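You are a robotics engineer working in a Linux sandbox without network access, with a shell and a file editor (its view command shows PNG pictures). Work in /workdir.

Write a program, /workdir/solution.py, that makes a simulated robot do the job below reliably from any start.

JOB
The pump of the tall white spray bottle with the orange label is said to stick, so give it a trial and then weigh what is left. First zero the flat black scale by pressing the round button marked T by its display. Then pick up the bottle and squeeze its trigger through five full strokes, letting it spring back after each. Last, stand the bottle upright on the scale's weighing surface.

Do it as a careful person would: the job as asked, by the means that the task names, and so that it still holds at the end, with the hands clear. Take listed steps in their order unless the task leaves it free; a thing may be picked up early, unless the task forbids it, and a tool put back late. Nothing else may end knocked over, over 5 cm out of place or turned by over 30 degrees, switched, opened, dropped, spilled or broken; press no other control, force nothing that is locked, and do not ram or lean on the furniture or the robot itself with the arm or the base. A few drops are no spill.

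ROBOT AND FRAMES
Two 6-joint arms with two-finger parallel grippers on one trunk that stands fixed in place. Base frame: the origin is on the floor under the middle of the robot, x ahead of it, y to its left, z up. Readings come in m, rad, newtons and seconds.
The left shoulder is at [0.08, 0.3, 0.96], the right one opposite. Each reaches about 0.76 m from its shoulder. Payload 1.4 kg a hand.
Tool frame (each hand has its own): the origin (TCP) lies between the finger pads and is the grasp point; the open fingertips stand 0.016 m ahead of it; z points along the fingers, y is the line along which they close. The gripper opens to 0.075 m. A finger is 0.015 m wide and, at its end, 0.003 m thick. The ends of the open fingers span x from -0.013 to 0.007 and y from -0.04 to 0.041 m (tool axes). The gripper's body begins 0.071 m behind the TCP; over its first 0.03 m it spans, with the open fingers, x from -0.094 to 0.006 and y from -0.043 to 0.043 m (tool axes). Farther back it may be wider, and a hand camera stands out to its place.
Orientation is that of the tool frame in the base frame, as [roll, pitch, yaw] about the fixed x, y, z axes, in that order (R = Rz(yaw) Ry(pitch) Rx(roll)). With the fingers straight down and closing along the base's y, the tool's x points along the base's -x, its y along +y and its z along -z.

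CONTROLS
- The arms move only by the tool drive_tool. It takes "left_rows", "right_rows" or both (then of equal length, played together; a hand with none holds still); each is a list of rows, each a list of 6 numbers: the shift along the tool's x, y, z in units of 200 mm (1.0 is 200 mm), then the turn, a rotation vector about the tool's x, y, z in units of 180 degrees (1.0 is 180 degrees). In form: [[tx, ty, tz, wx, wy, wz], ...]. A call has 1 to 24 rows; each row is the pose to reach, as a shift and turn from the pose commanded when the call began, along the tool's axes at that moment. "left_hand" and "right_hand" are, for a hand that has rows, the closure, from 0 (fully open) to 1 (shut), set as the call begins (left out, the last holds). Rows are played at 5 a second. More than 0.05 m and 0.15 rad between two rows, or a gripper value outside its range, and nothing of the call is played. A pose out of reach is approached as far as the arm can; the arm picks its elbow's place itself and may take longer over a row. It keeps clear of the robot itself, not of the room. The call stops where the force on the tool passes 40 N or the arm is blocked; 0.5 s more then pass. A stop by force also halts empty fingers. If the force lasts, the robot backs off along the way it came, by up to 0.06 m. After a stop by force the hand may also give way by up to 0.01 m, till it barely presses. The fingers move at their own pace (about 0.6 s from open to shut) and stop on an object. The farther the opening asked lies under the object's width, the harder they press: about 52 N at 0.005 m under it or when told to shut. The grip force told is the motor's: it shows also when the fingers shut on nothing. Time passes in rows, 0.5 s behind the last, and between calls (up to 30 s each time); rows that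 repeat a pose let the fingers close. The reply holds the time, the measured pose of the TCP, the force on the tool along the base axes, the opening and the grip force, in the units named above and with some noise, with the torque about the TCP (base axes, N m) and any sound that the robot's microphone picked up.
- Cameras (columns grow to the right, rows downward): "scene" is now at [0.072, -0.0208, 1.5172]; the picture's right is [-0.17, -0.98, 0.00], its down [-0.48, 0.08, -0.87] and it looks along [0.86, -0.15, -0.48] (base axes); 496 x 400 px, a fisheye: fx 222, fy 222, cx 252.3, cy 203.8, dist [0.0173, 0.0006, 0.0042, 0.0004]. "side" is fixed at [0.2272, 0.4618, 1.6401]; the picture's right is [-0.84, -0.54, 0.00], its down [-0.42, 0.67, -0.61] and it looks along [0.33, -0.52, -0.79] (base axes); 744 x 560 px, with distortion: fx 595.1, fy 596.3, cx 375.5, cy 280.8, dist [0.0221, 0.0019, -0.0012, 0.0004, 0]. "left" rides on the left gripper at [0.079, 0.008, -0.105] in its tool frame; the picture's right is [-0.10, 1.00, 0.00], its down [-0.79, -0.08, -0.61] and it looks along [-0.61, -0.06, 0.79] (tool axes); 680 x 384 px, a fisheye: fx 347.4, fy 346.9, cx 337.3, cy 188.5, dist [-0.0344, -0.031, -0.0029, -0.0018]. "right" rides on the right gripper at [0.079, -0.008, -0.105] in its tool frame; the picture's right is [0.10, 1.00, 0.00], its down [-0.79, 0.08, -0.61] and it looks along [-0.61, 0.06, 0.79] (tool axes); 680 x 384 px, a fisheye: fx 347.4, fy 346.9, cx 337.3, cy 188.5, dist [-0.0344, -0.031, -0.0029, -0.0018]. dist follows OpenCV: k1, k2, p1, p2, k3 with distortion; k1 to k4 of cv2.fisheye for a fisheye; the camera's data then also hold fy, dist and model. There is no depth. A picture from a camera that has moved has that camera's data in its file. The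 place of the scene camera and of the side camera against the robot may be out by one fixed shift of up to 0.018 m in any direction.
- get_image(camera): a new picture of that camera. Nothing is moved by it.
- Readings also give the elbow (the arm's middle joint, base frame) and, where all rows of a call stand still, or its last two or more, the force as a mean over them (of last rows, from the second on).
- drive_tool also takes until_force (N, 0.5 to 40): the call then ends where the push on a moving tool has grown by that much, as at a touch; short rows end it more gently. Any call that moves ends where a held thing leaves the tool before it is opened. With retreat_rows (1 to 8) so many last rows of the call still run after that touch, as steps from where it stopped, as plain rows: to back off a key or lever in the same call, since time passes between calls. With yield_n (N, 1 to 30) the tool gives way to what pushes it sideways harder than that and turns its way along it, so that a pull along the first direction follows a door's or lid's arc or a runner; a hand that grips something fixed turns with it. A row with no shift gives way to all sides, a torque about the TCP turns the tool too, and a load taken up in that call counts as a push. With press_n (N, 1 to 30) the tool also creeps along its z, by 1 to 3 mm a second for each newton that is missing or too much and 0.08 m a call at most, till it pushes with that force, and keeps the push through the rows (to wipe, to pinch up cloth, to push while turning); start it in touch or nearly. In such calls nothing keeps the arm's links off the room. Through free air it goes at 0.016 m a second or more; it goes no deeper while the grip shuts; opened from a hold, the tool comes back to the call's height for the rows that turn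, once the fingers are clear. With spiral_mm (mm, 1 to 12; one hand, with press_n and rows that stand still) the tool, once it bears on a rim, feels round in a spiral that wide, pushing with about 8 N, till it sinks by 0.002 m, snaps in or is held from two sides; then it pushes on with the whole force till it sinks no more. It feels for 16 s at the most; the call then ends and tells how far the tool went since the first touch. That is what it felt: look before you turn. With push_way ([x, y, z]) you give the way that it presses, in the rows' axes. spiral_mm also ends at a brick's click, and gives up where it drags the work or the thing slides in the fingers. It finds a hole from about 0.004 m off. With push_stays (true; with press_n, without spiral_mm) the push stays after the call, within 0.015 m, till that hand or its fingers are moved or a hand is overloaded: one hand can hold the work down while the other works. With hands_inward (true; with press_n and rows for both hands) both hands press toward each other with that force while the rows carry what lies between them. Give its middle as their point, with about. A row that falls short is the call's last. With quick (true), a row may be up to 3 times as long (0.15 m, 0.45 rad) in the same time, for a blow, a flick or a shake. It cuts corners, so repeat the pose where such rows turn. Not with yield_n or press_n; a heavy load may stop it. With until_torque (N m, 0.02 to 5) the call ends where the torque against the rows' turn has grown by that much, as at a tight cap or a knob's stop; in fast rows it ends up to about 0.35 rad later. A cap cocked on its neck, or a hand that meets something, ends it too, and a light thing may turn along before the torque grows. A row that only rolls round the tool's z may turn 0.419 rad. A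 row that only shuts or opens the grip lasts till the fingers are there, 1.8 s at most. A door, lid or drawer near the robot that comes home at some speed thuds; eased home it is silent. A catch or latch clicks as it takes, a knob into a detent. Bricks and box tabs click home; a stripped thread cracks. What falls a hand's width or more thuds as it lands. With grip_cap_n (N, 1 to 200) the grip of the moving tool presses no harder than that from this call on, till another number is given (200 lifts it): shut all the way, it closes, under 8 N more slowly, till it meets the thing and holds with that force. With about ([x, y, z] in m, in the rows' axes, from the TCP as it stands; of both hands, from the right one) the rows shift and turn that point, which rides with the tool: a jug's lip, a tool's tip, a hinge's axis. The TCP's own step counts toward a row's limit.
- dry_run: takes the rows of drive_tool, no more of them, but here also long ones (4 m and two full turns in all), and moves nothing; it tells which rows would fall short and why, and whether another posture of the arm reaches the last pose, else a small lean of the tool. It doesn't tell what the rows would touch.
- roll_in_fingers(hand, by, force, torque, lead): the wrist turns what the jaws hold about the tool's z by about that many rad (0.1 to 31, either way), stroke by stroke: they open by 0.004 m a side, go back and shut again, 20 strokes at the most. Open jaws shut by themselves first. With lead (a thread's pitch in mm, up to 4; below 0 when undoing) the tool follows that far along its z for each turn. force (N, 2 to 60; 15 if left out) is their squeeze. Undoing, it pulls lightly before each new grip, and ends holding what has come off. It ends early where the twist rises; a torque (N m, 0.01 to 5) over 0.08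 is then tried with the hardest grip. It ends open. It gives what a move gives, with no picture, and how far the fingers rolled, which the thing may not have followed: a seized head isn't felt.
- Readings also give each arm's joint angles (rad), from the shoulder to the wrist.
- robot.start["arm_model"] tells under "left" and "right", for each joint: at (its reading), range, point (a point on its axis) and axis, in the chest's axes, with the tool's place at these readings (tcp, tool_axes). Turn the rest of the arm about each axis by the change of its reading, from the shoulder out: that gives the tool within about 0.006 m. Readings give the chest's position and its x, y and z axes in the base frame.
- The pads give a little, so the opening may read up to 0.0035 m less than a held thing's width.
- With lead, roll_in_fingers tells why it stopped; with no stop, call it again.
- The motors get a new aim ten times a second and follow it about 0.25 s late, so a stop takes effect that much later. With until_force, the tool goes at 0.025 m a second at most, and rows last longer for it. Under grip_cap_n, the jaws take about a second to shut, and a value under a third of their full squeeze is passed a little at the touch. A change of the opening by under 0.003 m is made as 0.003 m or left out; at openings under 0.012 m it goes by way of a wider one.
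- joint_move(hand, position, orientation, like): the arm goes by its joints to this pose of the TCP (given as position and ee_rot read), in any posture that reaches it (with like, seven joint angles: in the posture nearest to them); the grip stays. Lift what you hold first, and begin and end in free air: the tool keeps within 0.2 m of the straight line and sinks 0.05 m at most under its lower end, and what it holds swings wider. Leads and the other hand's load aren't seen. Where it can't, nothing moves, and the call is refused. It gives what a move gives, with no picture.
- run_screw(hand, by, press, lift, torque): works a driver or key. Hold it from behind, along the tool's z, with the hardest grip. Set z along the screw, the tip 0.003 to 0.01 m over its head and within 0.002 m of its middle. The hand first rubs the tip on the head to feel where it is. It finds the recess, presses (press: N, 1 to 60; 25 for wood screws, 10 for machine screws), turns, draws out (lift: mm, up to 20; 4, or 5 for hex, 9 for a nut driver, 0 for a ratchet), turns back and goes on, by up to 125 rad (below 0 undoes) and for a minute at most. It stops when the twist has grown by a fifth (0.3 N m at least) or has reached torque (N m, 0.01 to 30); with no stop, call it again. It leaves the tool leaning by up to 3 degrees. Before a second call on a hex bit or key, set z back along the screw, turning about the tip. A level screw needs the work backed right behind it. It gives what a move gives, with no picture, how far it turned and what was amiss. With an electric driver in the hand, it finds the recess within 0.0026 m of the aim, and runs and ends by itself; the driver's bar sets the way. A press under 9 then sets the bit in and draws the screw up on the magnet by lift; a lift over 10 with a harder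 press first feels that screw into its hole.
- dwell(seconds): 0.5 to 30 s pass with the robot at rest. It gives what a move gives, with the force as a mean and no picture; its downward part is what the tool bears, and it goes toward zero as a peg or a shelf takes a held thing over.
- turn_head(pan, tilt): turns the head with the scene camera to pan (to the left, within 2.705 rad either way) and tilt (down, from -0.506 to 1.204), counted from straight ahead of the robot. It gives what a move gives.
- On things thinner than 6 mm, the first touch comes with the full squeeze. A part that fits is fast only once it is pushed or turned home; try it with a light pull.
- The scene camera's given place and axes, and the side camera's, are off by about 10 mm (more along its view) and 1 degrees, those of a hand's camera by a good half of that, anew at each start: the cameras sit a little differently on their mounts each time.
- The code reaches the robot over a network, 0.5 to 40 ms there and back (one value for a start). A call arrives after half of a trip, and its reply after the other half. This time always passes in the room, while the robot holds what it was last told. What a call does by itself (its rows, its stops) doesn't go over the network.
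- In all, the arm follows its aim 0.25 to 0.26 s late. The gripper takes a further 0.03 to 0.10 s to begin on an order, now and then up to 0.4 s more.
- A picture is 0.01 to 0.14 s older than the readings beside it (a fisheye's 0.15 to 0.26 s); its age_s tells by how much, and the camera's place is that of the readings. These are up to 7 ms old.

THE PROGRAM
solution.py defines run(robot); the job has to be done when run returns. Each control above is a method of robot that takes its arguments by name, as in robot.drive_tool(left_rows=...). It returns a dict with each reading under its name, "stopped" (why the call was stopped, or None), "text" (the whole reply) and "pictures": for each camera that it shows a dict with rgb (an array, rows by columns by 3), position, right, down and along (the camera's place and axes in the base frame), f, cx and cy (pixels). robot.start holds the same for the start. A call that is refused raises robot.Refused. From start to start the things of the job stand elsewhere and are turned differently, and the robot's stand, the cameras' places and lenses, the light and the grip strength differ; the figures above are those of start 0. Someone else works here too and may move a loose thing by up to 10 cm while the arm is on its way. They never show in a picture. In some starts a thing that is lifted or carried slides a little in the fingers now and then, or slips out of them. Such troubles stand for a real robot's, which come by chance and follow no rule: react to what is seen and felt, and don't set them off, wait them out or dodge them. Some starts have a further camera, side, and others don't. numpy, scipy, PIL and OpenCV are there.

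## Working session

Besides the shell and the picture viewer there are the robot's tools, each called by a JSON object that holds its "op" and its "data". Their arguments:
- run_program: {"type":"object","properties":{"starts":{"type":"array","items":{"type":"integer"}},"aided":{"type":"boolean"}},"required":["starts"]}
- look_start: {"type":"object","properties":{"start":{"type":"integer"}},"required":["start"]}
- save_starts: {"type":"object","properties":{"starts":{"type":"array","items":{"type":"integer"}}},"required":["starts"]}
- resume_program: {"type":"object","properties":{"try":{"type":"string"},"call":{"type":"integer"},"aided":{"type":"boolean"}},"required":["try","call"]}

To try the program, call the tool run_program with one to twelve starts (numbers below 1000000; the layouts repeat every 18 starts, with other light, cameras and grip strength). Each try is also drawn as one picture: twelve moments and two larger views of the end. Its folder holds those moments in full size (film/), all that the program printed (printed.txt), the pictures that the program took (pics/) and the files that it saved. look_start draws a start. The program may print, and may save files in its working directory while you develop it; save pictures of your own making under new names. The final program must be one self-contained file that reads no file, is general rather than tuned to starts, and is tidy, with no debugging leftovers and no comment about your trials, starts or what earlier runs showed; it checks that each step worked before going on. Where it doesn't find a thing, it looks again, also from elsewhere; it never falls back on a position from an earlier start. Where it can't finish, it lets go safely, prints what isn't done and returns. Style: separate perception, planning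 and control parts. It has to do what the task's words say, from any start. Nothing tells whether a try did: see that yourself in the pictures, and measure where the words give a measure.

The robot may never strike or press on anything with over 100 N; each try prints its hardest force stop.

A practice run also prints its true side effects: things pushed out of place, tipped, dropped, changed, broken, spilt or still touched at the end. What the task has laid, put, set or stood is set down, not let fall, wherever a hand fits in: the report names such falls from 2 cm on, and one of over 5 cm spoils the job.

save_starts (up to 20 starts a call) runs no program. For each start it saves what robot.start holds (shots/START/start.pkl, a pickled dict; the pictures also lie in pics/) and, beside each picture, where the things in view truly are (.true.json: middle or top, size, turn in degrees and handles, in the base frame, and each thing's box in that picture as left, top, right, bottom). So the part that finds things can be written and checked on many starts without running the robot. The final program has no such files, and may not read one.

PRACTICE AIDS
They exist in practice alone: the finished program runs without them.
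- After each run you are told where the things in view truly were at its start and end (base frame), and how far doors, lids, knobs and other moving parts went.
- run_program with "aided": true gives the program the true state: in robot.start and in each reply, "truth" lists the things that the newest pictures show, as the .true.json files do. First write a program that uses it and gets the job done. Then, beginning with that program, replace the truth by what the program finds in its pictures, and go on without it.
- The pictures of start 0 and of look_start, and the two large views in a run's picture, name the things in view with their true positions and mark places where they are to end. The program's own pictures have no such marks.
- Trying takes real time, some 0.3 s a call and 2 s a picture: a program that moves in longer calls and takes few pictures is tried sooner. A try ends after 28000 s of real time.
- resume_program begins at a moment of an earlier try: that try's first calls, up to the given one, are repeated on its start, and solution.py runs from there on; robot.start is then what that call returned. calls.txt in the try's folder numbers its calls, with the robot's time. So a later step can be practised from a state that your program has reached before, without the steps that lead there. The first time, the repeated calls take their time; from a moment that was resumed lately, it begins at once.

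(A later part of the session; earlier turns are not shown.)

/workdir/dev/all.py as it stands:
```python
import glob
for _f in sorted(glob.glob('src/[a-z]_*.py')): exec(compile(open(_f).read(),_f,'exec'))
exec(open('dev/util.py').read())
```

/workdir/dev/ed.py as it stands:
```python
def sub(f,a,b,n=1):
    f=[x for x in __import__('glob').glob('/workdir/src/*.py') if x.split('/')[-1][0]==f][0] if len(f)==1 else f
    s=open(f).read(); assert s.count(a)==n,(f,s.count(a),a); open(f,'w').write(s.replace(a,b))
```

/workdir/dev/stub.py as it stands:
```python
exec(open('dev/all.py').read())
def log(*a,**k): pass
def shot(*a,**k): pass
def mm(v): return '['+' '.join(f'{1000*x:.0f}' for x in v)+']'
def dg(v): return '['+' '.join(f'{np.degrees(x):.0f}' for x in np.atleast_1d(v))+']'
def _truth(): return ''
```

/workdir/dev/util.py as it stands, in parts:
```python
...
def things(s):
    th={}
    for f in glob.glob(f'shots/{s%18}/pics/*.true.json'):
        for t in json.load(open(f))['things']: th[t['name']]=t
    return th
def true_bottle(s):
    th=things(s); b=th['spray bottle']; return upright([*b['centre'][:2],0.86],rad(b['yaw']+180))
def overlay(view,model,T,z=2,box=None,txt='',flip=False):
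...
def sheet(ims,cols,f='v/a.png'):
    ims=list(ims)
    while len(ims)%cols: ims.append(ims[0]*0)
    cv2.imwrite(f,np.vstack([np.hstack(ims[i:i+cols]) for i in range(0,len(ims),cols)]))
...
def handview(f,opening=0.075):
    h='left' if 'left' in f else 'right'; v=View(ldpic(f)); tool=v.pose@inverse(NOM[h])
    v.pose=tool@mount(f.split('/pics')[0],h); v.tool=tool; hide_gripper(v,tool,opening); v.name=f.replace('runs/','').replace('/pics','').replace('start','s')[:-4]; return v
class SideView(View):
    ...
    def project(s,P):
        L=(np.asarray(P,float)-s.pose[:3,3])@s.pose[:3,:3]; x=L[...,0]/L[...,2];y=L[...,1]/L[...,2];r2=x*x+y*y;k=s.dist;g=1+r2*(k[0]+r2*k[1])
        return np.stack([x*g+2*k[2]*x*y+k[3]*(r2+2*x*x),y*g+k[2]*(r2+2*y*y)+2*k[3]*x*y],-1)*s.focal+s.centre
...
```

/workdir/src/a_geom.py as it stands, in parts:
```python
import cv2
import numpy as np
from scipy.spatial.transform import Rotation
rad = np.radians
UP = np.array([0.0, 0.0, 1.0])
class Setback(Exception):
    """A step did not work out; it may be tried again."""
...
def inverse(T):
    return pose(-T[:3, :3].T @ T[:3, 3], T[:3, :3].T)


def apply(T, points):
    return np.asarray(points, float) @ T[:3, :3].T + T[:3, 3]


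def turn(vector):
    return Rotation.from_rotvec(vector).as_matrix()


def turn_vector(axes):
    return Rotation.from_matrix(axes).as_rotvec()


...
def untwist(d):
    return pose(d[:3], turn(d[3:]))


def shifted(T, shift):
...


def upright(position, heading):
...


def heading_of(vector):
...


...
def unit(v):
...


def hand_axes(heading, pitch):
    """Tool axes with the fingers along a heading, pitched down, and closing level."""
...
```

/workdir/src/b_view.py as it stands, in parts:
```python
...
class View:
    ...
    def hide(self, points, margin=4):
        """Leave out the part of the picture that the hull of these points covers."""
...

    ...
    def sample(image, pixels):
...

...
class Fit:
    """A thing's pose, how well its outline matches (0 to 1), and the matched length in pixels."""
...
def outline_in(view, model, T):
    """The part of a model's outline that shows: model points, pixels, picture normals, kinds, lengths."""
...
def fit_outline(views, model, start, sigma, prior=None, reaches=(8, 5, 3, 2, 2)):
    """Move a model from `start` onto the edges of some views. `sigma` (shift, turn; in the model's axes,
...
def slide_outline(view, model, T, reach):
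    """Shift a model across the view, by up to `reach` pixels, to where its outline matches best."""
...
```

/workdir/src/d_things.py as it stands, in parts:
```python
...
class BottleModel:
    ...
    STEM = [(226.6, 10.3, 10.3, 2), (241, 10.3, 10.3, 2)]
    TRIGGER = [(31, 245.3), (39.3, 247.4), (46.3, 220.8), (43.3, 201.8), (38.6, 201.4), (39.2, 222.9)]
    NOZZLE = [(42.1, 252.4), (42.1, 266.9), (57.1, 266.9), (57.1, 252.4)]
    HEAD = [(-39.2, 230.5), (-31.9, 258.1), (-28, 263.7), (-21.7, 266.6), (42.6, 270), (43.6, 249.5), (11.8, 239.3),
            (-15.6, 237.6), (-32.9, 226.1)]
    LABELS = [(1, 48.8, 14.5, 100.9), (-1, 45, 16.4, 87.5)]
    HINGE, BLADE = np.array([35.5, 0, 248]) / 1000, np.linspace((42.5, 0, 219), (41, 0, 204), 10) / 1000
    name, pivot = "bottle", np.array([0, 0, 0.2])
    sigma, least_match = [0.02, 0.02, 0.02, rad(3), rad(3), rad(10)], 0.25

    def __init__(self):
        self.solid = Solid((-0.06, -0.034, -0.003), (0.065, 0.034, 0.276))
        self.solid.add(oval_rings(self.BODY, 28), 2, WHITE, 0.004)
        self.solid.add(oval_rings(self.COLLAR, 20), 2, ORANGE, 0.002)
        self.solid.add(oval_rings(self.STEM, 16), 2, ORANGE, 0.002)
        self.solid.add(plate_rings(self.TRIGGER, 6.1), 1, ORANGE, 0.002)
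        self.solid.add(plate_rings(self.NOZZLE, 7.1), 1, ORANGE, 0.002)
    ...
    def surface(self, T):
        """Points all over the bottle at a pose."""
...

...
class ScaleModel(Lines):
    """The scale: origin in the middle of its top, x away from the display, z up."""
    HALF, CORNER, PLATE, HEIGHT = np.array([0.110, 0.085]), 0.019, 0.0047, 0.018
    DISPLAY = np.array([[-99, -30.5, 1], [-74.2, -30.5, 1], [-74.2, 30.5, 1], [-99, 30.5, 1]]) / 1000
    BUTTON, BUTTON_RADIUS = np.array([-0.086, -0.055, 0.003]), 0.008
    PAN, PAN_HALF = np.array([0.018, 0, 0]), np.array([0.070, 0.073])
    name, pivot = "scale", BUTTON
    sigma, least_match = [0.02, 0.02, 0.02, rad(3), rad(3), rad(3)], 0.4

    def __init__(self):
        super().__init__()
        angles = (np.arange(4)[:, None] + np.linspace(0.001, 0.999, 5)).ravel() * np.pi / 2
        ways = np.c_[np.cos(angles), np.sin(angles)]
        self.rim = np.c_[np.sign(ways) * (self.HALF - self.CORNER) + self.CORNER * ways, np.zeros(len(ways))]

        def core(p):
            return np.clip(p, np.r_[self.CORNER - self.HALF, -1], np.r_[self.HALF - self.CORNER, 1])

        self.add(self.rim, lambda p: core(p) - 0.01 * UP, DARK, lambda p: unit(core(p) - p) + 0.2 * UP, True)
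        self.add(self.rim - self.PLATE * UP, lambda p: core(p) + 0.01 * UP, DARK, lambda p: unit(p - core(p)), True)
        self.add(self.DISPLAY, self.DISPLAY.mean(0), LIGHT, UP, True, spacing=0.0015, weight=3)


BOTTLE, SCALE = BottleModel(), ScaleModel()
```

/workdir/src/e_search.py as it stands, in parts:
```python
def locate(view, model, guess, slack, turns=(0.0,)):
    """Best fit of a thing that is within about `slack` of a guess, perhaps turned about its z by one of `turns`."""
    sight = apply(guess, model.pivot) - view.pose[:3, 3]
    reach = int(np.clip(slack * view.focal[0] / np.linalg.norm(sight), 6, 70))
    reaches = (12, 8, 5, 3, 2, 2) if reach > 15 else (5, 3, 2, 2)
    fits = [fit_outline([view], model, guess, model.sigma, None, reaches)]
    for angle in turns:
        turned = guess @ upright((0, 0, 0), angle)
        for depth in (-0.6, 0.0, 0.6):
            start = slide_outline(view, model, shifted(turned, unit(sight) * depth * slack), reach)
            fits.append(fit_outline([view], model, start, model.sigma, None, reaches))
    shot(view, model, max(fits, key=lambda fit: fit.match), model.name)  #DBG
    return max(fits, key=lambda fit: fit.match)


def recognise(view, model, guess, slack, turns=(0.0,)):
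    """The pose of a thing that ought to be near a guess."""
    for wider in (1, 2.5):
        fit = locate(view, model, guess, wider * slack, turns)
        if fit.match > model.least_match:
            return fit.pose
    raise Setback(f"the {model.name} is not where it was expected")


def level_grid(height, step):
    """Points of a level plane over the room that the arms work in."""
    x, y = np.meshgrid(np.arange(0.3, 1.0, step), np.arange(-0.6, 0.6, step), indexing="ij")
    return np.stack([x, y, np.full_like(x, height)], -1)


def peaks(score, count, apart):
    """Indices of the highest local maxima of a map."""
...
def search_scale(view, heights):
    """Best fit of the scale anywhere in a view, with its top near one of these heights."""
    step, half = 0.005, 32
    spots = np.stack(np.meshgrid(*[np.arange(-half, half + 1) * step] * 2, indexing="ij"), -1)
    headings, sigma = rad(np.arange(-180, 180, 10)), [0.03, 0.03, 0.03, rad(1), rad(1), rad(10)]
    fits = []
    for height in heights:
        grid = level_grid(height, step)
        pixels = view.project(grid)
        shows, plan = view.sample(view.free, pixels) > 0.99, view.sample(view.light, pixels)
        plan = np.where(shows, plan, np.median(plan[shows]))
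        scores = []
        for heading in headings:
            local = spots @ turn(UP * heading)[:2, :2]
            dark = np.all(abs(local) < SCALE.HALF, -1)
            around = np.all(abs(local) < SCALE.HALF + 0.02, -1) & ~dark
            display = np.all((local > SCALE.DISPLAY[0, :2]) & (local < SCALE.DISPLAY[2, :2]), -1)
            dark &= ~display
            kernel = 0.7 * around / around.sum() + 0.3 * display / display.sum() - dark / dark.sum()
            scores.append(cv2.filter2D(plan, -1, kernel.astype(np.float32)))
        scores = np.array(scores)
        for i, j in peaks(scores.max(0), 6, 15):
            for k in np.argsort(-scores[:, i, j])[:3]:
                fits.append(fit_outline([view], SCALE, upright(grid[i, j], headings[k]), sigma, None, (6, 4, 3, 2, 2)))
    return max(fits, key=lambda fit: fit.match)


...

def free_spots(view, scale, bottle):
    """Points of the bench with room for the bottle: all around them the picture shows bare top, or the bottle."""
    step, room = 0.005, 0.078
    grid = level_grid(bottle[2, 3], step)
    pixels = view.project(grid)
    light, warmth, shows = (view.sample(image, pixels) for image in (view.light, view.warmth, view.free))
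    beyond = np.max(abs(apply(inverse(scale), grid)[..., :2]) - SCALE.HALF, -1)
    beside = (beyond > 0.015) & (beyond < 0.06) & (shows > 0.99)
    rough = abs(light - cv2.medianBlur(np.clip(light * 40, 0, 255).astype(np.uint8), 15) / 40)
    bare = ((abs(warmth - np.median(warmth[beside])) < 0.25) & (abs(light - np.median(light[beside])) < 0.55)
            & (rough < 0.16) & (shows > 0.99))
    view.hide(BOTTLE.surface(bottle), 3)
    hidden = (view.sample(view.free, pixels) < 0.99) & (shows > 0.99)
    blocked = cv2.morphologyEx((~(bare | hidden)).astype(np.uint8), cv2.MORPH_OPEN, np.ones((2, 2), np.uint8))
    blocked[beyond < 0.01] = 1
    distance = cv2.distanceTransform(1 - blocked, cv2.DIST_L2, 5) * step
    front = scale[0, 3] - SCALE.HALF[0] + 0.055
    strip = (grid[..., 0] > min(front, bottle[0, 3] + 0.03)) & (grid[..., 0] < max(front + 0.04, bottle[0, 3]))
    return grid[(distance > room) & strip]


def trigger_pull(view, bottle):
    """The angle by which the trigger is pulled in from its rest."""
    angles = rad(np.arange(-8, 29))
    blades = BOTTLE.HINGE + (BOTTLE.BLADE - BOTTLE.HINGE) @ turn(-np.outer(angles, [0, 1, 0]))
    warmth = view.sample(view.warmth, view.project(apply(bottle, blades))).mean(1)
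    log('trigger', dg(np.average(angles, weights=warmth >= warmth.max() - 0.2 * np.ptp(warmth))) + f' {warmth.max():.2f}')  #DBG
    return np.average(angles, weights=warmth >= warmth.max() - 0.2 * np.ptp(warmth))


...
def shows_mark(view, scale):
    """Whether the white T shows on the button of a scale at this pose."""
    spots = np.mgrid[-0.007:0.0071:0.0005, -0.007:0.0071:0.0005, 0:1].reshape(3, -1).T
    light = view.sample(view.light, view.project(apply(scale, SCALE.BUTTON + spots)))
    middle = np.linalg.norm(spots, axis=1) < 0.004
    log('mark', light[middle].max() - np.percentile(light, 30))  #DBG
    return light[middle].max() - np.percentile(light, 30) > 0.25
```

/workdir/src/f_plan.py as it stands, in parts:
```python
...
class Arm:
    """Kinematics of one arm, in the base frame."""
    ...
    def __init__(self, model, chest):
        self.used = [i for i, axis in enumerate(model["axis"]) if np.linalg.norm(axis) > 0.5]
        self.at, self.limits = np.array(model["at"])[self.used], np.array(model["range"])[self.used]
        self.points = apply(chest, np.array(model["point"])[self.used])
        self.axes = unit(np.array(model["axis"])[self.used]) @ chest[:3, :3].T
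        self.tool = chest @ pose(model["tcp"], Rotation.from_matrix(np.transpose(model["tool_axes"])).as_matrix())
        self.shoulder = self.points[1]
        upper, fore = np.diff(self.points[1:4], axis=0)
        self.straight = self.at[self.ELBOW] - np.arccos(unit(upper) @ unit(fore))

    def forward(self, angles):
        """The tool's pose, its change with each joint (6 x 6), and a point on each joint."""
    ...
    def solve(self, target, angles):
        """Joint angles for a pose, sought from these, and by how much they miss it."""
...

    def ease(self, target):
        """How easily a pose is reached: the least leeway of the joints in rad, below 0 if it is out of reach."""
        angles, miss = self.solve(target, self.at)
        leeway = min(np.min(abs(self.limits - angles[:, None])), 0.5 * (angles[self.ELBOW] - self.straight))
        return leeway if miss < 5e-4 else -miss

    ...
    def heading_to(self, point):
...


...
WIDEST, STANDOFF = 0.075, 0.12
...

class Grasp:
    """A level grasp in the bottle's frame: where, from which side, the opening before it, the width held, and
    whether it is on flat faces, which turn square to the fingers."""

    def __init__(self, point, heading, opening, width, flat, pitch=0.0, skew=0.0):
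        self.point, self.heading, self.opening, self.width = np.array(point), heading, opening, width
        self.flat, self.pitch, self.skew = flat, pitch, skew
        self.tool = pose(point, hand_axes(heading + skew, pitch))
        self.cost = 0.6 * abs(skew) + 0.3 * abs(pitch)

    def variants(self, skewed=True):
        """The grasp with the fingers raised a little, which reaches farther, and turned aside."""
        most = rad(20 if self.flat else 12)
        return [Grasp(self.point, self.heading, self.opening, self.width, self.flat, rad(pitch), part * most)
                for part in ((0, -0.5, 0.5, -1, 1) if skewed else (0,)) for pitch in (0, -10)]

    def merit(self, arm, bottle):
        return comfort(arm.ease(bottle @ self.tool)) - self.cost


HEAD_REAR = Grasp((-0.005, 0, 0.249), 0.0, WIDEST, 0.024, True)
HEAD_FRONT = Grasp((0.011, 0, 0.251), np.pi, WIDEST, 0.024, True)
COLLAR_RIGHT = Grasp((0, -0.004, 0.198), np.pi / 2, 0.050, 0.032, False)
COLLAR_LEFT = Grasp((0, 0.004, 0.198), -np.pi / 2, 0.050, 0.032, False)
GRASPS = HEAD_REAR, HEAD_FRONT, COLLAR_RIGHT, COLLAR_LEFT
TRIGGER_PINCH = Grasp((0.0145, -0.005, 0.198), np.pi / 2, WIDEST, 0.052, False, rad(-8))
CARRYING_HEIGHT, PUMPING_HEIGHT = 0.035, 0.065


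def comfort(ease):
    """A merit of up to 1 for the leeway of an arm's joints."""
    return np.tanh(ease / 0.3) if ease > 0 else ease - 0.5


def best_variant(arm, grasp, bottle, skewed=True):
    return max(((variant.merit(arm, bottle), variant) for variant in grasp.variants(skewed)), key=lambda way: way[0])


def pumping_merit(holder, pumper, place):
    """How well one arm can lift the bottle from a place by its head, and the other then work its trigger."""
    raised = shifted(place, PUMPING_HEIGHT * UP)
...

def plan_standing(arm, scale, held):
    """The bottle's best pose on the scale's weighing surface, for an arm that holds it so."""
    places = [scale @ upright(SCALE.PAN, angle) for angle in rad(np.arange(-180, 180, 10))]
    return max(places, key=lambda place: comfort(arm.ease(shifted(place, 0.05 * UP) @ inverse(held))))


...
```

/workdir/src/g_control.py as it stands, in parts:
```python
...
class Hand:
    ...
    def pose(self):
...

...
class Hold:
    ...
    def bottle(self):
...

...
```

```bash
cd /workdir && python3 - <<'P'
exec(open('dev/ed.py').read())
s=open('src/e_search.py').read()
i=s.index('def level_grid')
new='''def locate(view, model, guess, slack, turns=(0.0,)):
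    """Best fit of a thing that is within about `slack` of a guess, perhaps turned about its z by one of `turns`."""
    sight = apply(guess, model.pivot) - view.pose[:3, 3]
    reach = int(np.clip(slack * view.focal[0] / np.linalg.norm(sight), 6, 90))
    reaches = (12, 8, 5, 3, 2, 2) if reach > 15 else (5, 3, 2, 2)
    fits = [fit_outline([view], model, guess, model.sigma, None, reaches)]
    for angle in turns:
        turned = guess @ upright((0, 0, 0), angle)
        for depth in (-0.6, 0.0, 0.6):
            start = slide_outline(view, model, shifted(turned, unit(sight) * depth * slack), reach)
            fits.append(fit_outline([view], model, start, model.sigma, turned, reaches))
    return max(fits, key=lambda fit: fit.match)


def recognise(view, model, guess, slack, turns=(0.0,)):
    """The pose of a thing that ought to be near a guess. The search goes on, wider and with the thing leaning
    various ways, until the outline matches well."""
    leans = [(0, 0, 0), (0, 0, 0)] + [way * rad(angle) for angle in (5, -5) for way in view.pose[:3, :3].T @ guess[:3, :3]]
    best = Fit(guess)
    for lean, wider in zip(leans, (1, 2.5) + 6 * (1.5,)):
        start = guess @ pose(model.pivot, turn(lean)) @ pose(-model.pivot)
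        best = max(best, locate(view, model, start, wider * slack, turns), key=lambda fit: fit.match)
        if best.match > model.good_match:
            break
    shot(view, model, best, model.name)  #DBG
    if best.match < model.least_match:
        raise Setback(f"the {model.name} is not where it was expected")
    return best.pose


'''
open('src/e_search.py','w').write(new+s[i:])
sub('d','''    sigma, least_match = [0.02, 0.02, 0.02, rad(3), rad(3), rad(10)], 0.25''','''    sigma, least_match, good_match = [0.025, 0.025, 0.025, rad(4), rad(4), rad(10)], 0.25, 0.35''')
sub('d','''    sigma, least_match = [0.02, 0.02, 0.02, rad(3), rad(3), rad(3)], 0.4''','''    sigma, least_match, good_match = [0.025, 0.025, 0.025, rad(4), rad(4), rad(4)], 0.5, 0.7''')
P
cat > dev/t12.py <<'P'
# recognise() on logged pictures: from truth (hard cases) and from perturbed references
exec(open('dev/stub.py').read())
D=pickle.load(open(sys.argv[1],'rb')); mode=sys.argv[2]; rng=np.random.default_rng(1)
last=[None]
def shot(v,m,f,t): last[0]=f
for o in D:
    model=BOTTLE if o['name']=='bottle' else SCALE
    if mode=='hard' and o['match']<(.3 if model is BOTTLE else .62) and o['G'] is not None:
        v=handview(o['f'],o['op']); t=time.time()
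        try: T=recognise(v,model,o['G'],0.05)
        except Setback: T=last[0].pose
        print(v.name,o['name'],f"{o['match']:.2f}->{last[0].match:.2f}",mm(apply(T,model.pivot)-apply(o['G'],model.pivot)),dg(turn_vector(T[:3,:3]@o['G'][:3,:3].T)),f'{time.time()-t:.1f}s',flush=True)
P
python3 dev/t12.py dev/ds1.pkl hard
```

```text
006_s0/019_left scale 0.59->0.59 [3 3 -9] [-1 4 -0] 1.2s
007_s0/020_left scale 0.58->0.58 [3 3 -9] [-1 4 0] 0.7s
007_s0/065_right bottle 0.29->0.33 [2 0 19] [-0 2 -1] 0.8s
009_s0/022_left scale 0.59->0.59 [3 3 -9] [-1 4 -0] 0.8s
009_s0/098_left bottle 0.28->0.35 [1 7 -22] [-2 2 -0] 0.1s
009_s0/268_left bottle 0.26->0.36 [0 3 -23] [-1 3 -3] 0.1s
009_s0/270_left scale 0.55->0.72 [-6 0 -17] [-0 4 0] 0.1s
009_s0/300_right scale 0.55->0.71 [3 23 11] [3 -1 2] 0.1s
009_s0/304_right scale 0.60->0.72 [3 23 11] [3 -1 2] 0.1s
009_s0/316_left bottle 0.27->0.36 [3 2 -21] [-1 3 -2] 0.1s
009_s0/318_left scale 0.57->0.73 [-5 3 -19] [-0 4 1] 0.1s
009_s13/014_left scale 0.43->0.70 [3 -8 -2] [-0 -0 -1] 0.1s
009_s13/016_left scale 0.37->0.70 [3 -5 -1] [-0 -0 -1] 0.8s
009_s13/028_left scale 0.42->0.70 [3 -7 -2] [-0 -0 -1] 0.1s
009_s13/031_left scale 0.37->0.70 [3 -5 -1] [-0 -0 -1] 0.8s
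009_s13/043_left scale 0.43->0.71 [3 -7 -3] [-0 -0 -1] 0.1s
009_s13/045_left scale 0.36->0.69 [3 -5 -1] [-0 -0 -1] 0.7s
009_s13/057_left scale 0.43->0.68 [3 -8 -2] [-0 -0 -1] 1.0s
009_s13/063_left scale 0.34->0.68 [4 -3 -0] [-0 -0 -1] 0.7s
009_s13/075_left scale 0.42->0.68 [3 -8 -2] [-0 -0 -1] 0.9s
009_s13/080_left scale 0.35->0.67 [3 -5 -1] [-0 -0 -1] 0.7s
009_s13/091_left scale 0.42->0.70 [3 -7 -2] [-0 -0 -1] 1.0s
009_s13/096_left scale 0.36->0.70 [3 -5 -1] [-0 -0 -1] 0.7s
009_s13/107_left scale 0.44->0.72 [3 -7 -3] [-0 -0 -1] 0.1s
009_s13/112_left scale 0.34->0.68 [3 -5 -1] [-0 -0 -1] 0.8s
009_s13/123_left scale 0.43->0.71 [3 -8 -2] [-0 -0 -1] 0.1s
009_s13/128_left scale 0.34->0.68 [3 -4 -1] [-0 -0 -1] 0.8s
009_s4/095_left bottle 0.27->0.38 [-3 -13 13] [-1 -2 -2] 0.1s
009_s7/011_right bottle 0.25->0.41 [-8 7 39] [3 -6 0] 0.1s
009_s7/015_left scale 0.46->0.80 [-1 2 -14] [-0 4 -2] 0.1s
009_s7/023_left scale 0.59->0.59 [3 3 -8] [-1 3 -2] 0.9s
009_s7/149_right bottle 0.10->0.49 [-33 -3 21] [0 -6 3] 0.1s
009_s7/285_right bottle 0.13->0.15 [11 16 27] [-5 -4 -4] 0.9s
```

```bash
cd /workdir && cat >> dev/t12.py <<'P'
if mode=='pert':
    sd,slack=float(sys.argv[3]),float(sys.argv[4]); res={'bottle':[],'scale':[]}; t=time.time()
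    for o in D[::int(sys.argv[5])]+[o for o in D if o['name']=='scale']:
        model=BOTTLE if o['name']=='bottle' else SCALE
        v=handview(o['f'],o['op'])
        try: ref=recognise(v,model,o['T'] if o['match']>(.33 if model is BOTTLE else .62) or o['G'] is None else o['G'],0.02)
        except Setback: continue
        rm=last[0].match
        for k in range(2):
            G=ref@pose(model.pivot)@untwist(rng.normal(size=6)*np.r_[[sd]*3,rad([3,3,5 if model is BOTTLE else 3])*min(1,sd/.015)])@pose(-model.pivot)
            try: T=recognise(v,model,G,slack); ok=True
            except Setback: T=last[0].pose; ok=False
            e=np.linalg.norm(apply(T,model.pivot)-apply(ref,model.pivot)); a=np.degrees(np.linalg.norm(turn_vector(T[:3,:3]@ref[:3,:3].T)))
            r='miss' if not ok else 'ok' if e<.005 and a<4 else 'off'; res[o['name']].append(r)
            if r!='ok': print(v.name,o['name'],r,f'ref {rm:.2f} got {last[0].match:.2f} e{1000*e:.0f} a{a:.0f} guess',mm(apply(G,model.pivot)-apply(ref,model.pivot)),'dist',mm([np.linalg.norm(v.pose[:3,3]-apply(ref,model.pivot))]))
    for k,r in res.items(): print(k,{x:r.count(x) for x in set(r)})
    print(time.time()-t)
P
(python3 dev/t12.py dev/ds1.pkl pert 0.02 0.05 3 > /tmp/p1.txt &  python3 dev/t12.py dev/ds1.pkl pert 0.006 0.012 3 > /tmp/p2.txt; wait); tail -40 /tmp/p1.txt; echo; tail -20 /tmp/p2.txt
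rm -f v/a.png; python3 - <<'P'
import os; os.chdir('/workdir'); exec(open('dev/stub.py').read())
D=pickle.load(open('dev/ds1.pkl','rb')); o=[o for o in D if o['f'].endswith('start7/pics/285_right.png')][0]
v=handview(o['f'],o['op']); sheet([overlay(v,BOTTLE,o['G'],1.3,flip=True)],1)
P
```

```text
009_s7/327_left bottle miss ref 0.46 got 0.19 e60 a11 guess [-45 8 45] dist [103]
009_s7/327_left bottle miss ref 0.46 got 0.11 e66 a4 guess [-41 -13 -17] dist [103]
009_s7/338_right bottle miss ref 0.49 got 0.24 e8 a7 guess [-9 43 -29] dist [181]
009_s7/347_right bottle miss ref 0.36 got 0.14 e53 a8 guess [-14 -58 1] dist [136]
009_s7/367_right bottle miss ref 0.34 got 0.11 e61 a12 guess [38 -6 -17] dist [137]
009_s8/057_right bottle miss ref 0.48 got 0.18 e47 a9 guess [-3 1 50] dist [125]
009_s8/057_right bottle miss ref 0.48 got 0.18 e44 a10 guess [-14 10 34] dist [125]
009_s8/128_left bottle miss ref 0.47 got 0.22 e66 a7 guess [-46 0 -20] dist [241]
009_s8/128_left bottle miss ref 0.47 got 0.22 e61 a14 guess [21 -12 35] dist [241]
009_s8/135_left bottle off ref 0.42 got 0.40 e59 a7 guess [5 15 -30] dist [123]
009_s8/135_left bottle off ref 0.42 got 0.35 e0 a5 guess [-31 9 2] dist [123]
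009_s8/149_left bottle miss ref 0.44 got 0.20 e32 a17 guess [1 -13 25] dist [125]
009_s8/149_left bottle off ref 0.44 got 0.32 e40 a7 guess [7 -18 -8] dist [125]
009_s8/168_right bottle miss ref 0.35 got 0.24 e6 a7 guess [19 -17 -10] dist [149]
009_s8/168_right bottle miss ref 0.35 got 0.15 e25 a15 guess [35 4 -31] dist [149]
009_s8/183_right bottle miss ref 0.36 got 0.21 e74 a11 guess [25 -32 12] dist [148]
009_s8/191_right scale miss ref 0.74 got 0.46 e47 a2 guess [-38 27 -15] dist [361]
006_s0/014_left scale miss ref 0.77 got 0.45 e55 a10 guess [-11 -24 14] dist [204]
006_s0/016_left scale miss ref 0.66 got 0.42 e49 a5 guess [-0 13 -55] dist [146]
006_s0/019_left scale miss ref 0.59 got 0.31 e31 a5 guess [-17 5 -37] dist [141]
006_s0/019_left scale miss ref 0.59 got 0.34 e33 a5 guess [2 32 -22] dist [141]
007_s0/016_left scale miss ref 0.66 got 0.40 e25 a6 guess [-13 -17 -21] dist [146]
007_s0/016_left scale miss ref 0.66 got 0.33 e62 a3 guess [-42 -17 -12] dist [146]
007_s0/020_left scale miss ref 0.58 got 0.37 e77 a8 guess [11 26 42] dist [141]
007_s0/020_left scale miss ref 0.58 got 0.35 e48 a7 guess [-5 5 42] dist [141]
007_s1/019_left scale miss ref 0.77 got 0.44 e64 a2 guess [-17 24 -19] dist [139]
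009_s0/022_left scale miss ref 0.59 got 0.35 e44 a7 guess [-12 -7 -1] dist [142]
009_s13/016_left scale miss ref 0.70 got 0.39 e108 a4 guess [34 49 -10] dist [155]
009_s13/080_left scale miss ref 0.67 got 0.45 e11 a2 guess [2 1 28] dist [155]
009_s13/091_left scale miss ref 0.70 got 0.41 e29 a6 guess [43 26 -35] dist [239]
009_s13/112_left scale miss ref 0.68 got 0.35 e35 a10 guess [20 5 -26] dist [155]
009_s13/123_left scale miss ref 0.71 got 0.43 e18 a4 guess [11 -21 17] dist [242]
009_s13/128_left scale miss ref 0.68 got 0.36 e20 a12 guess [-15 13 -29] dist [155]
009_s13/128_left scale miss ref 0.68 got 0.39 e55 a8 guess [41 18 39] dist [155]
009_s4/019_left scale miss ref 0.78 got 0.42 e81 a3 guess [-53 34 -11] dist [150]
009_s7/023_left scale off ref 0.59 got 0.56 e35 a22 guess [-7 -12 3] dist [142]
009_s7/388_right scale miss ref 0.73 got 0.39 e46 a3 guess [14 62 6] dist [336]
bottle {'ok': 111, 'miss': 36, 'off': 37}
scale {'ok': 137, 'miss': 28, 'off': 1}
258.60876750946045

009_s0/221_right bottle off ref 0.27 got 0.32 e4 a4 guess [-2 9 -6] dist [138]
009_s7/280_right bottle off ref 0.27 got 0.33 e3 a4 guess [2 -1 6] dist [134]
009_s7/280_right bottle off ref 0.27 got 0.33 e3 a4 guess [1 -1 -4] dist [134]
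009_s7/327_left bottle miss ref 0.46 got 0.18 e3 a10 guess [-14 2 13] dist [103]
009_s8/135_left bottle off ref 0.42 got 0.36 e1 a4 guess [2 4 -9] dist [123]
006_s0/016_left scale miss ref 0.66 got 0.45 e18 a1 guess [-0 4 -16] dist [146]
007_s0/020_left scale miss ref 0.58 got 0.34 e33 a6 guess [3 8 13] dist [141]
bottle {'ok': 179, 'off': 4, 'miss': 1}
scale {'ok': 164, 'miss': 2}
178.39841079711914
```

View /workdir/v/a.png

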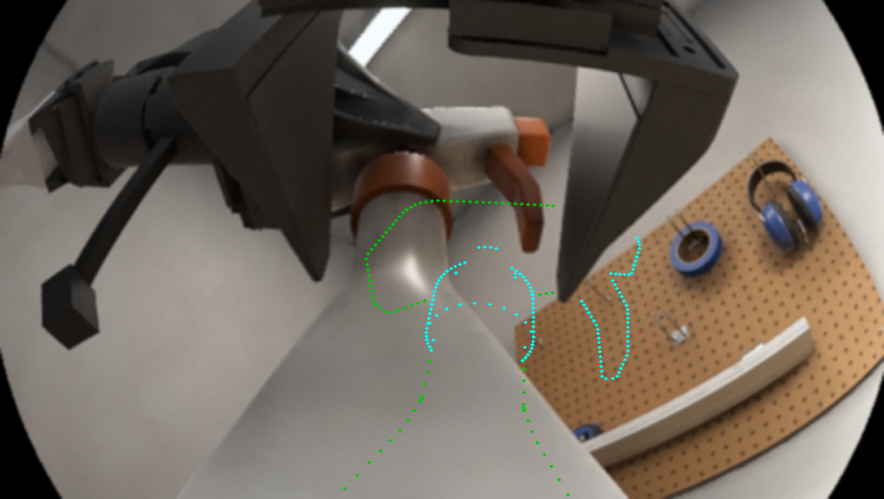

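```bash
cd /workdir && python3 - <<'P'
exec(open('dev/ed.py').read())
s=open('src/e_search.py').read()
i=s.index('def level_grid')
new='''def recognise(view, model, guess, slack, turns=(0.0,)):
    """The pose of a thing that ought to be within about `slack` of a guess, perhaps turned about its z by one of
    `turns`. It is sought from starts that are strewn ever wider, until its outline matches well."""
    sight = apply(guess, model.pivot) - view.pose[:3, 3]
    reach = int(np.clip(slack * view.focal[0] / np.linalg.norm(sight), 8, 50))
    whole = 0.75 * outline_in(view, model, guess)[4].sum()
    tries = len(turns) * int(4 + 400 * slack)
    jolts = np.random.default_rng(0).normal(size=(4 * tries, 6)) * np.repeat([slack, rad(2) + slack], 3)
    best = Fit(guess)
    for count, jolt in enumerate(jolts):
        prior = guess @ upright((0, 0, 0), turns[count % len(turns)])
        start = prior @ pose(model.pivot) @ untwist(jolt * np.sqrt(count / len(jolts))) @ pose(-model.pivot)
        start = slide_outline(view, model, start, reach) if count else start
        fit = fit_outline([view], model, start, model.sigma, prior, (12, 8, 5, 3, 2, 2) if count % 2 else (5, 3, 2, 2))
        fit.match = min(fit.match, fit.support / (whole + 1))
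        best = max(best, fit, key=lambda fit: fit.match)
        if count >= tries and best.match > model.good_match:
            break
    shot(view, model, best, model.name)  #DBG
    if best.match < model.least_match:
        raise Setback(f"the {model.name} is not where it was expected")
    return best.pose


'''
open('src/e_search.py','w').write(new+s[i:])
sub('dev/t12.py',"rm=last[0].match\n","rm=last[0].match\n        if sd>.015 and np.linalg.norm(v.pose[:3,3]-apply(ref,model.pivot))<.185: continue\n")
P
(python3 dev/t12.py dev/ds1.pkl pert 0.02 0.04 3 > /tmp/p1.txt &  python3 dev/t12.py dev/ds1.pkl pert 0.008 0.015 4 > /tmp/p2.txt; wait); tail -25 /tmp/p1.txt; echo; tail -20 /tmp/p2.txt
```

```text
006_s0/082_left bottle miss ref 0.41 got 0.23 e80 a4 guess [-66 4 0] dist [236]
006_s0/082_left bottle off ref 0.41 got 0.36 e13 a5 guess [19 -44 -8] dist [236]
007_s1/093_right bottle off ref 0.47 got 0.43 e1 a4 guess [3 18 -2] dist [232]
009_s0/098_left bottle off ref 0.35 got 0.29 e12 a4 guess [4 -20 -21] dist [332]
009_s0/167_left bottle off ref 0.40 got 0.35 e8 a8 guess [-13 35 -11] dist [233]
009_s7/167_left bottle off ref 0.44 got 0.42 e1 a5 guess [4 11 20] dist [344]
bottle {'miss': 1, 'ok': 58, 'off': 5}
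scale {'ok': 106}
210.9621353149414

007_s1/153_left bottle off ref 0.36 got 0.35 e0 a4 guess [-5 1 -10] dist [96]
007_s1/153_left bottle off ref 0.36 got 0.38 e1 a10 guess [1 -7 -1] dist [96]
009_s0/053_right bottle off ref 0.43 got 0.41 e5 a1 guess [-1 11 -7] dist [131]
009_s7/141_left bottle off ref 0.40 got 0.40 e1 a5 guess [-7 -12 -3] dist [108]
bottle {'ok': 156, 'off': 4}
scale {'ok': 132}
176.44371581077576
```

```bash
cd /workdir && grep -h " mark " runs/00[79]*/log.txt | awk '{printf "%s:%.2f ",$1,$3}'; echo; python3 - <<'P'
exec(open('dev/ed.py').read())
# ---- perception
sub('e','''            for k in np.argsort(-scores[:, i, j])[:3]:
                fits.append(fit_outline([view], SCALE, upright(grid[i, j], headings[k]), sigma, None, (6, 4, 3, 2, 2)))''',
'''            for heading in headings[np.argsort(-scores[:, i, j])[:3]]:
                fits += [fit_outline([view], SCALE, upright(grid[i, j], heading + flip), sigma, None, (6, 4, 3, 2, 2))
                         for flip in (0, np.pi)]''')
s=open('src/e_search.py').read()
i,j=s.index('def free_spots'),s.index('def trigger_pull')
s=s[:i]+'''def free_spots(view, scale, bottle, front):
    """Points on the near part of the bench, which begins at x = `front`, and the room around each: how far the
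    picture shows bare top, or the bottle."""
    step = 0.005
    grid = level_grid(bottle[2, 3], step)
    pixels = view.project(grid)
    light, warmth, shows = (view.sample(image, pixels) for image in (view.light, view.warmth, view.free))
    beyond = np.max(abs(apply(inverse(scale), grid)[..., :2]) - SCALE.HALF, -1)
    beside = (beyond > 0.015) & (beyond < 0.06) & (shows > 0.99)
    rough = abs(light - cv2.medianBlur(np.clip(light * 40, 0, 255).astype(np.uint8), 15) / 40)
    bare = ((abs(warmth - np.median(warmth[beside])) < 0.25) & (abs(light - np.median(light[beside])) < 0.55)
            & (rough < 0.16) & (shows > 0.99))
    view.hide(BOTTLE.surface(bottle), 3)
    hidden = (view.sample(view.free, pixels) < 0.99) & (shows > 0.99)
    blocked = cv2.morphologyEx((~(bare | hidden)).astype(np.uint8), cv2.MORPH_OPEN, np.ones((2, 2), np.uint8))
    blocked[grid[..., 0] < front + 0.015] = 0
    blocked[(beyond < 0.005) | (grid[..., 0] < front - 0.01)] = 1
    room = cv2.distanceTransform(1 - blocked, cv2.DIST_L2, 5) * step
    near = (room > 0) & (grid[..., 0] < max(front + 0.11, bottle[0, 3] + 0.01))
    return grid[near], room[near]


'''+s[j:]
open('src/e_search.py','w').write(s)
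sub('e','return light[middle].max() - np.percentile(light, 30) > 0.25','return light[middle].max() - np.percentile(light, 30) > 0.4')

# ---- planning
sub('f','''        self.straight = self.at[self.ELBOW] - np.arccos(unit(upper) @ unit(fore))
''','''        self.straight = self.at[self.ELBOW] - np.arccos(unit(upper) @ unit(fore))
        self.error = np.eye(4)
''')
sub('f','''    def ease(self, target):
        """How easily a pose is reached: the least leeway of the joints in rad, below 0 if it is out of reach."""
        angles, miss = self.solve(target, self.at)
''','''    def note_error(self, planned, needed):
        """Keep how a planned tool pose differs from the readings that it turned out to need."""
        self.error = pose(needed[:3, 3] - planned[:3, 3], needed[:3, :3] @ planned[:3, :3].T)

    def ease(self, target):
        """How easily a planned pose is reached: the least leeway of the joints in rad, below 0 if it is too far."""
        if target[:3, 2] @ (target[:3, 3] - self.shoulder) < 0:
            return -1.0
        angles, miss = self.solve(pose(target[:3, 3] + self.error[:3, 3], self.error[:3, :3] @ target[:3, :3]), self.at)
''')
s=open('src/f_plan.py').read()
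i,j=s.index('class Grasp'),s.index('def plan_standing')
s=s[:i]+'''class Grasp:
    """A grasp with the fingers closing level, in the bottle's frame: where, from which side, the opening before it,
    the width held, and whether it is on the head's flat faces, which turn square to the fingers."""

    def __init__(self, point, heading, opening, width, flat, pitch=0.0, skew=0.0):
        self.point, self.heading, self.opening, self.width = np.array(point), heading, opening, width
        self.flat, self.pitch, self.skew = flat, pitch, skew
        self.tool = pose(point, hand_axes(heading + skew, pitch))

    def varied(self, pitch, skew=0.0):
        return Grasp(self.point, self.heading, self.opening, self.width, self.flat, pitch, skew)

    def merit(self, arm, bottle):
        return comfort(arm.ease(bottle @ self.tool))


HEAD_REAR = Grasp((-0.005, 0, 0.251), 0.0, WIDEST, 0.024, True, rad(-10))
HEAD_FRONT = Grasp((0.011, 0, 0.252), np.pi, WIDEST, 0.024, True)
COLLAR_RIGHT = Grasp((0, -0.004, 0.198), np.pi / 2, 0.050, 0.032, False)
COLLAR_LEFT = Grasp((0, 0.004, 0.198), -np.pi / 2, 0.050, 0.032, False)
TRIGGER_PINCH = Grasp((0.0145, -0.004, 0.2015), np.pi / 2, WIDEST, 0.052, False, rad(-8))
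CARRYING_HEIGHT, PUMPING_HEIGHT = 0.03, 0.06
STANDING_ROOM, SHORT_WAY = 0.075, 0.025


def comfort(ease):
    """A merit of up to 1 for the leeway of an arm's joints."""
    return np.tanh(ease / 0.3) if ease > 0 else ease - 0.5


def plan_work_place(holder, pumper, grasp, spots, bottle, room_needed):
    """Where on the bench, and which way round, one arm best lifts the bottle for the other to work its trigger."""
    points, rooms = spots
    costs = 20 * np.maximum(0, room_needed - rooms) + 0.3 * np.linalg.norm(points - bottle[:3, 3], axis=1)
    middle = (holder.shoulder + pumper.shoulder) / 2
    tried, ways = [], []
    for i in np.argsort(costs + np.linalg.norm(points - middle, axis=1)):
        if len(tried) < 25 and all(np.linalg.norm(points[i] - other) > 0.019 for other in tried):
            tried.append(points[i])
            for aside in rad([0, -10, -20]):
                place = upright(points[i], holder.heading_to(points[i]) + aside)
                raised = shifted(place, PUMPING_HEIGHT * UP)
                ways.append((min(grasp.merit(holder, raised), TRIGGER_PINCH.merit(pumper, raised)) - costs[i], place))
    return max(ways, key=lambda way: way[0])[1]


def roomier(spots, point):
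    """A point a short way from this one with more room to turn the bottle in."""
    points, rooms = spots
    distances = np.linalg.norm(points - point, axis=1)
    best = np.argmax(np.minimum(rooms, STANDING_ROOM) - 0.3 * distances - (distances > SHORT_WAY))
    return points[best] if distances[best] < SHORT_WAY else point


def plan_fetch(holder, arms, bottle, place):
    """The next step toward the holder's grasp on the head from the rear: merit, arm, grasp, and the pose to stand the
    bottle at for a new grasp (None if this one is the last). Any grasp turns the bottle on the spot; only one on the
    head also carries it to the work place."""
    step, step_cost, carrying_cost, skew_cost = rad(10), 0.12, 0.04, 0.07
    stands = [[upright(site[:3, 3], heading_of(bottle[:3, 0]) + k * step) for k in range(36)]
              for site in (bottle, place)]
    moves, ends = [], []
    for arm, kind, pitch in product(arms, (HEAD_REAR, HEAD_FRONT, COLLAR_RIGHT, COLLAR_LEFT), rad([0, -10])):
        square = np.array([[kind.varied(pitch).merit(arm, stand) for stand in row] for row in stands])
        for skew in range(-2, 3) if kind.flat else range(-1, 2):
            grasp, take = kind.varied(pitch, skew * step), np.roll(square, -skew, 1) - skew_cost * abs(skew)
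            moves.append((arm, grasp, take, square if kind.flat else take))
            if arm is holder and kind is HEAD_REAR:
                ends.append((take + 0.1 * min(0, pitch / HEAD_REAR.pitch - 1), grasp))
    worth = np.max([take for take, _ in ends], 0)
    best = worth[0, 0], holder, max(ends, key=lambda end: end[0][0, 0])[1], None
    for _ in range(3):
        known = worth
        for arm, grasp, take, give in moves:
            ways = np.minimum(give, known) + 0.03 * (give + known - 2)
            crossing = carrying_cost if grasp.flat else np.inf
            onward = np.maximum(ways.max(1), ways.max(1)[::-1] - crossing)
            gain = np.minimum(take, onward[:, None]) + 0.03 * (take + onward[:, None] - 2) - step_cost
            worth = np.maximum(worth, gain)
            if gain[0, 0] > best[0]:
                site, k = np.unravel_index(np.argmax(ways - [[0], [crossing]]), ways.shape)
                best = gain[0, 0], arm, grasp, stands[site][k]
    return best


'''+s[j:]
open('src/f_plan.py','w').write(s)
sub('a','import cv2\n','from itertools import product\n\nimport cv2\n')
P
cat > dev/t9.py <<'P'
exec(open('dev/stub.py').read())
nm=lambda g:{0:'REAR',180:'FRONT',90:'CR',-90:'CL'}[round(np.degrees(g.heading))]+f' s{np.degrees(g.skew):.0f} p{np.degrees(g.pitch):.0f}'
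for s in range(int(sys.argv[1]),18,2):
    st=start(s); L,R=[Arm(st['arm_model'][h],pose(st['chest position'])) for h in('left','right')]
    c=np.array(things(s)['parts scale']['centre'])+[0,0,.009]; S=pose(c); B=true_bottle(s); t=time.time()
    front=min(c[0]-.11,B[0,3]-.025)
    g=level_grid(0.86,0.005).reshape(-1,3); room=np.minimum(g[:,0]-front+.01,c[1]-.09-g[:,1]); k=(room>0)&(g[:,0]<max(front+.11,B[0,3]+.01)); sp=g[k],room[k]
    P=plan_work_place(L,R,HEAD_REAR,sp,B,STANDING_ROOM); Q=plan_work_place(L,R,HEAD_REAR,sp,B,0.055); r=shifted(Q,PUMPING_HEIGHT*UP)
    o=f'{s} {mm(P[:2,3])} pump{mm(Q[:2,3])}{dg(heading_of(Q[:3,0]))} e{L.ease(r@HEAD_REAR.tool):.2f},{R.ease(r@TRIGGER_PINCH.tool):.2f} | N{np.degrees(heading_of(B[:3,0])):.0f}'
    for k in range(5):
        m,arm,gr,stand=plan_fetch(L,(L,R),B,P); o+=f' {"L" if arm is L else "R"}:{nm(gr)} e{arm.ease(B@gr.tool):.2f}'
        if stand is None: break
        o+=f'{">" if np.allclose(stand[:3,3],B[:3,3]) else "=>"}{np.degrees(heading_of(stand[:3,0])):.0f}'; B=stand
    print(o,f'{time.time()-t:.0f}s',flush=True)
P
(python3 dev/t9.py 0 > /tmp/p1.txt & python3 dev/t9.py 1 > /tmp/p2.txt; wait); sort -n /tmp/p1.txt /tmp/p2.txt
```

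```text
#11:1.07 #13:0.89 #17:0.63 #11:1.07 #14:1.14 #16:1.02 #11:1.01 #16:0.82 #18:0.62 #11:0.17 #22:0.23 #34:0.23 #45:0.29 #59:0.25 #73:0.16 #86:0.15 #100:0.26 #11:1.05 #13:1.21 #16:1.04 #34:0.98 #36:1.21 #41:1.09 #11:0.05 #14:0.90 #18:0.84 #11:1.13 #13:1.16 #16:1.05 
0 [620 -65] pump[600 -50][-34] e0.59,0.66 | N-98 R:CR s0 p0 e0.78>-38 L:REAR s0 p-10 e0.65 3s
1 [620 -80] pump[600 -60][-35] e0.57,0.67 | N74 R:REAR s-20 p-10 e0.53=>-16 L:REAR s0 p-10 e0.53 3s
2 [570 -80] pump[550 -70][-38] e0.67,0.77 | N156 R:CL s0 p-10 e0.40>56 R:REAR s0 p0 e0.61=>-14 L:REAR s0 p-10 e0.64 4s
3 [620 -30] pump[600 -40][-33] e0.60,0.65 | N-4 R:REAR s0 p-10 e0.69=>-4 L:REAR s0 p-10 e0.58 3s
4 [570 -75] pump[550 -85][-39] e0.64,0.76 | N-147 R:FRONT s0 p0 e0.88=>-107 R:CR s0 p0 e0.57>-37 L:REAR s0 p-10 e0.70 4s
5 [570 -55] pump[550 -65][-38] e0.68,0.77 | N18 R:REAR s0 p-10 e0.74=>-12 L:REAR s0 p-10 e0.68 3s
6 [570 -115] pump[550 -100][-40] e0.62,0.75 | N-29 R:REAR s0 p-10 e0.62=>-19 L:REAR s0 p-10 e0.59 3s
7 [620 -120] pump[600 -105][-38] e0.48,0.71 | N-5 R:REAR s0 p-10 e0.74=>-25 L:REAR s0 p-10 e0.46 3s
8 [620 -75] pump[600 -60][-35] e0.57,0.67 | N161 R:FRONT s0 p-10 e0.73=>-109 R:CR s0 p0 e0.59>-39 L:REAR s0 p-10 e0.57 5s
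9 [620 -25] pump[600 -35][-33] e0.61,0.64 | N43 R:REAR s0 p0 e0.76>-17 L:REAR s0 p-10 e0.56 3s
10 [620 -120] pump[600 -100][-38] e0.49,0.71 | N29 R:REAR s0 p-10 e0.74=>-21 L:REAR s0 p-10 e0.45 4s
11 [570 -65] pump[550 -65][-38] e0.68,0.77 | N-170 L:CR s0 p-10 e0.56>-80 L:REAR s0 p-10 e0.56 3s
12 [670 -70] pump[650 -55][-32] e0.43,0.49 | N-11 R:REAR s0 p-10 e0.61=>-21 L:REAR s0 p-10 e0.41 4s
13 [610 -65] pump[590 -55][-35] e0.60,0.70 | N116 R:CL s0 p0 e0.83>66 R:REAR s0 p-10 e0.58>-4 L:REAR s0 p-10 e0.63 4s
14 [570 -115] pump[550 -110][-41] e0.60,0.75 | N153 R:FRONT s0 p-10 e0.59=>-107 R:CR s0 p0 e0.64>-37 L:REAR s0 p-10 e0.63 5s
15 [620 -115] pump[600 -105][-38] e0.48,0.71 | N28 R:REAR s0 p0 e0.84=>-22 L:REAR s0 p-10 e0.47 4s
16 [615 -30] pump[595 -35][-33] e0.62,0.66 | N-179 L:CR s0 p-10 e0.41>-79 L:REAR s0 p-10 e0.49 3s
17 [670 -65] pump[650 -45][-31] e0.45,0.47 | N5 R:REAR s0 p-10 e0.38=>-15 L:REAR s0 p-10 e0.40 4s
```

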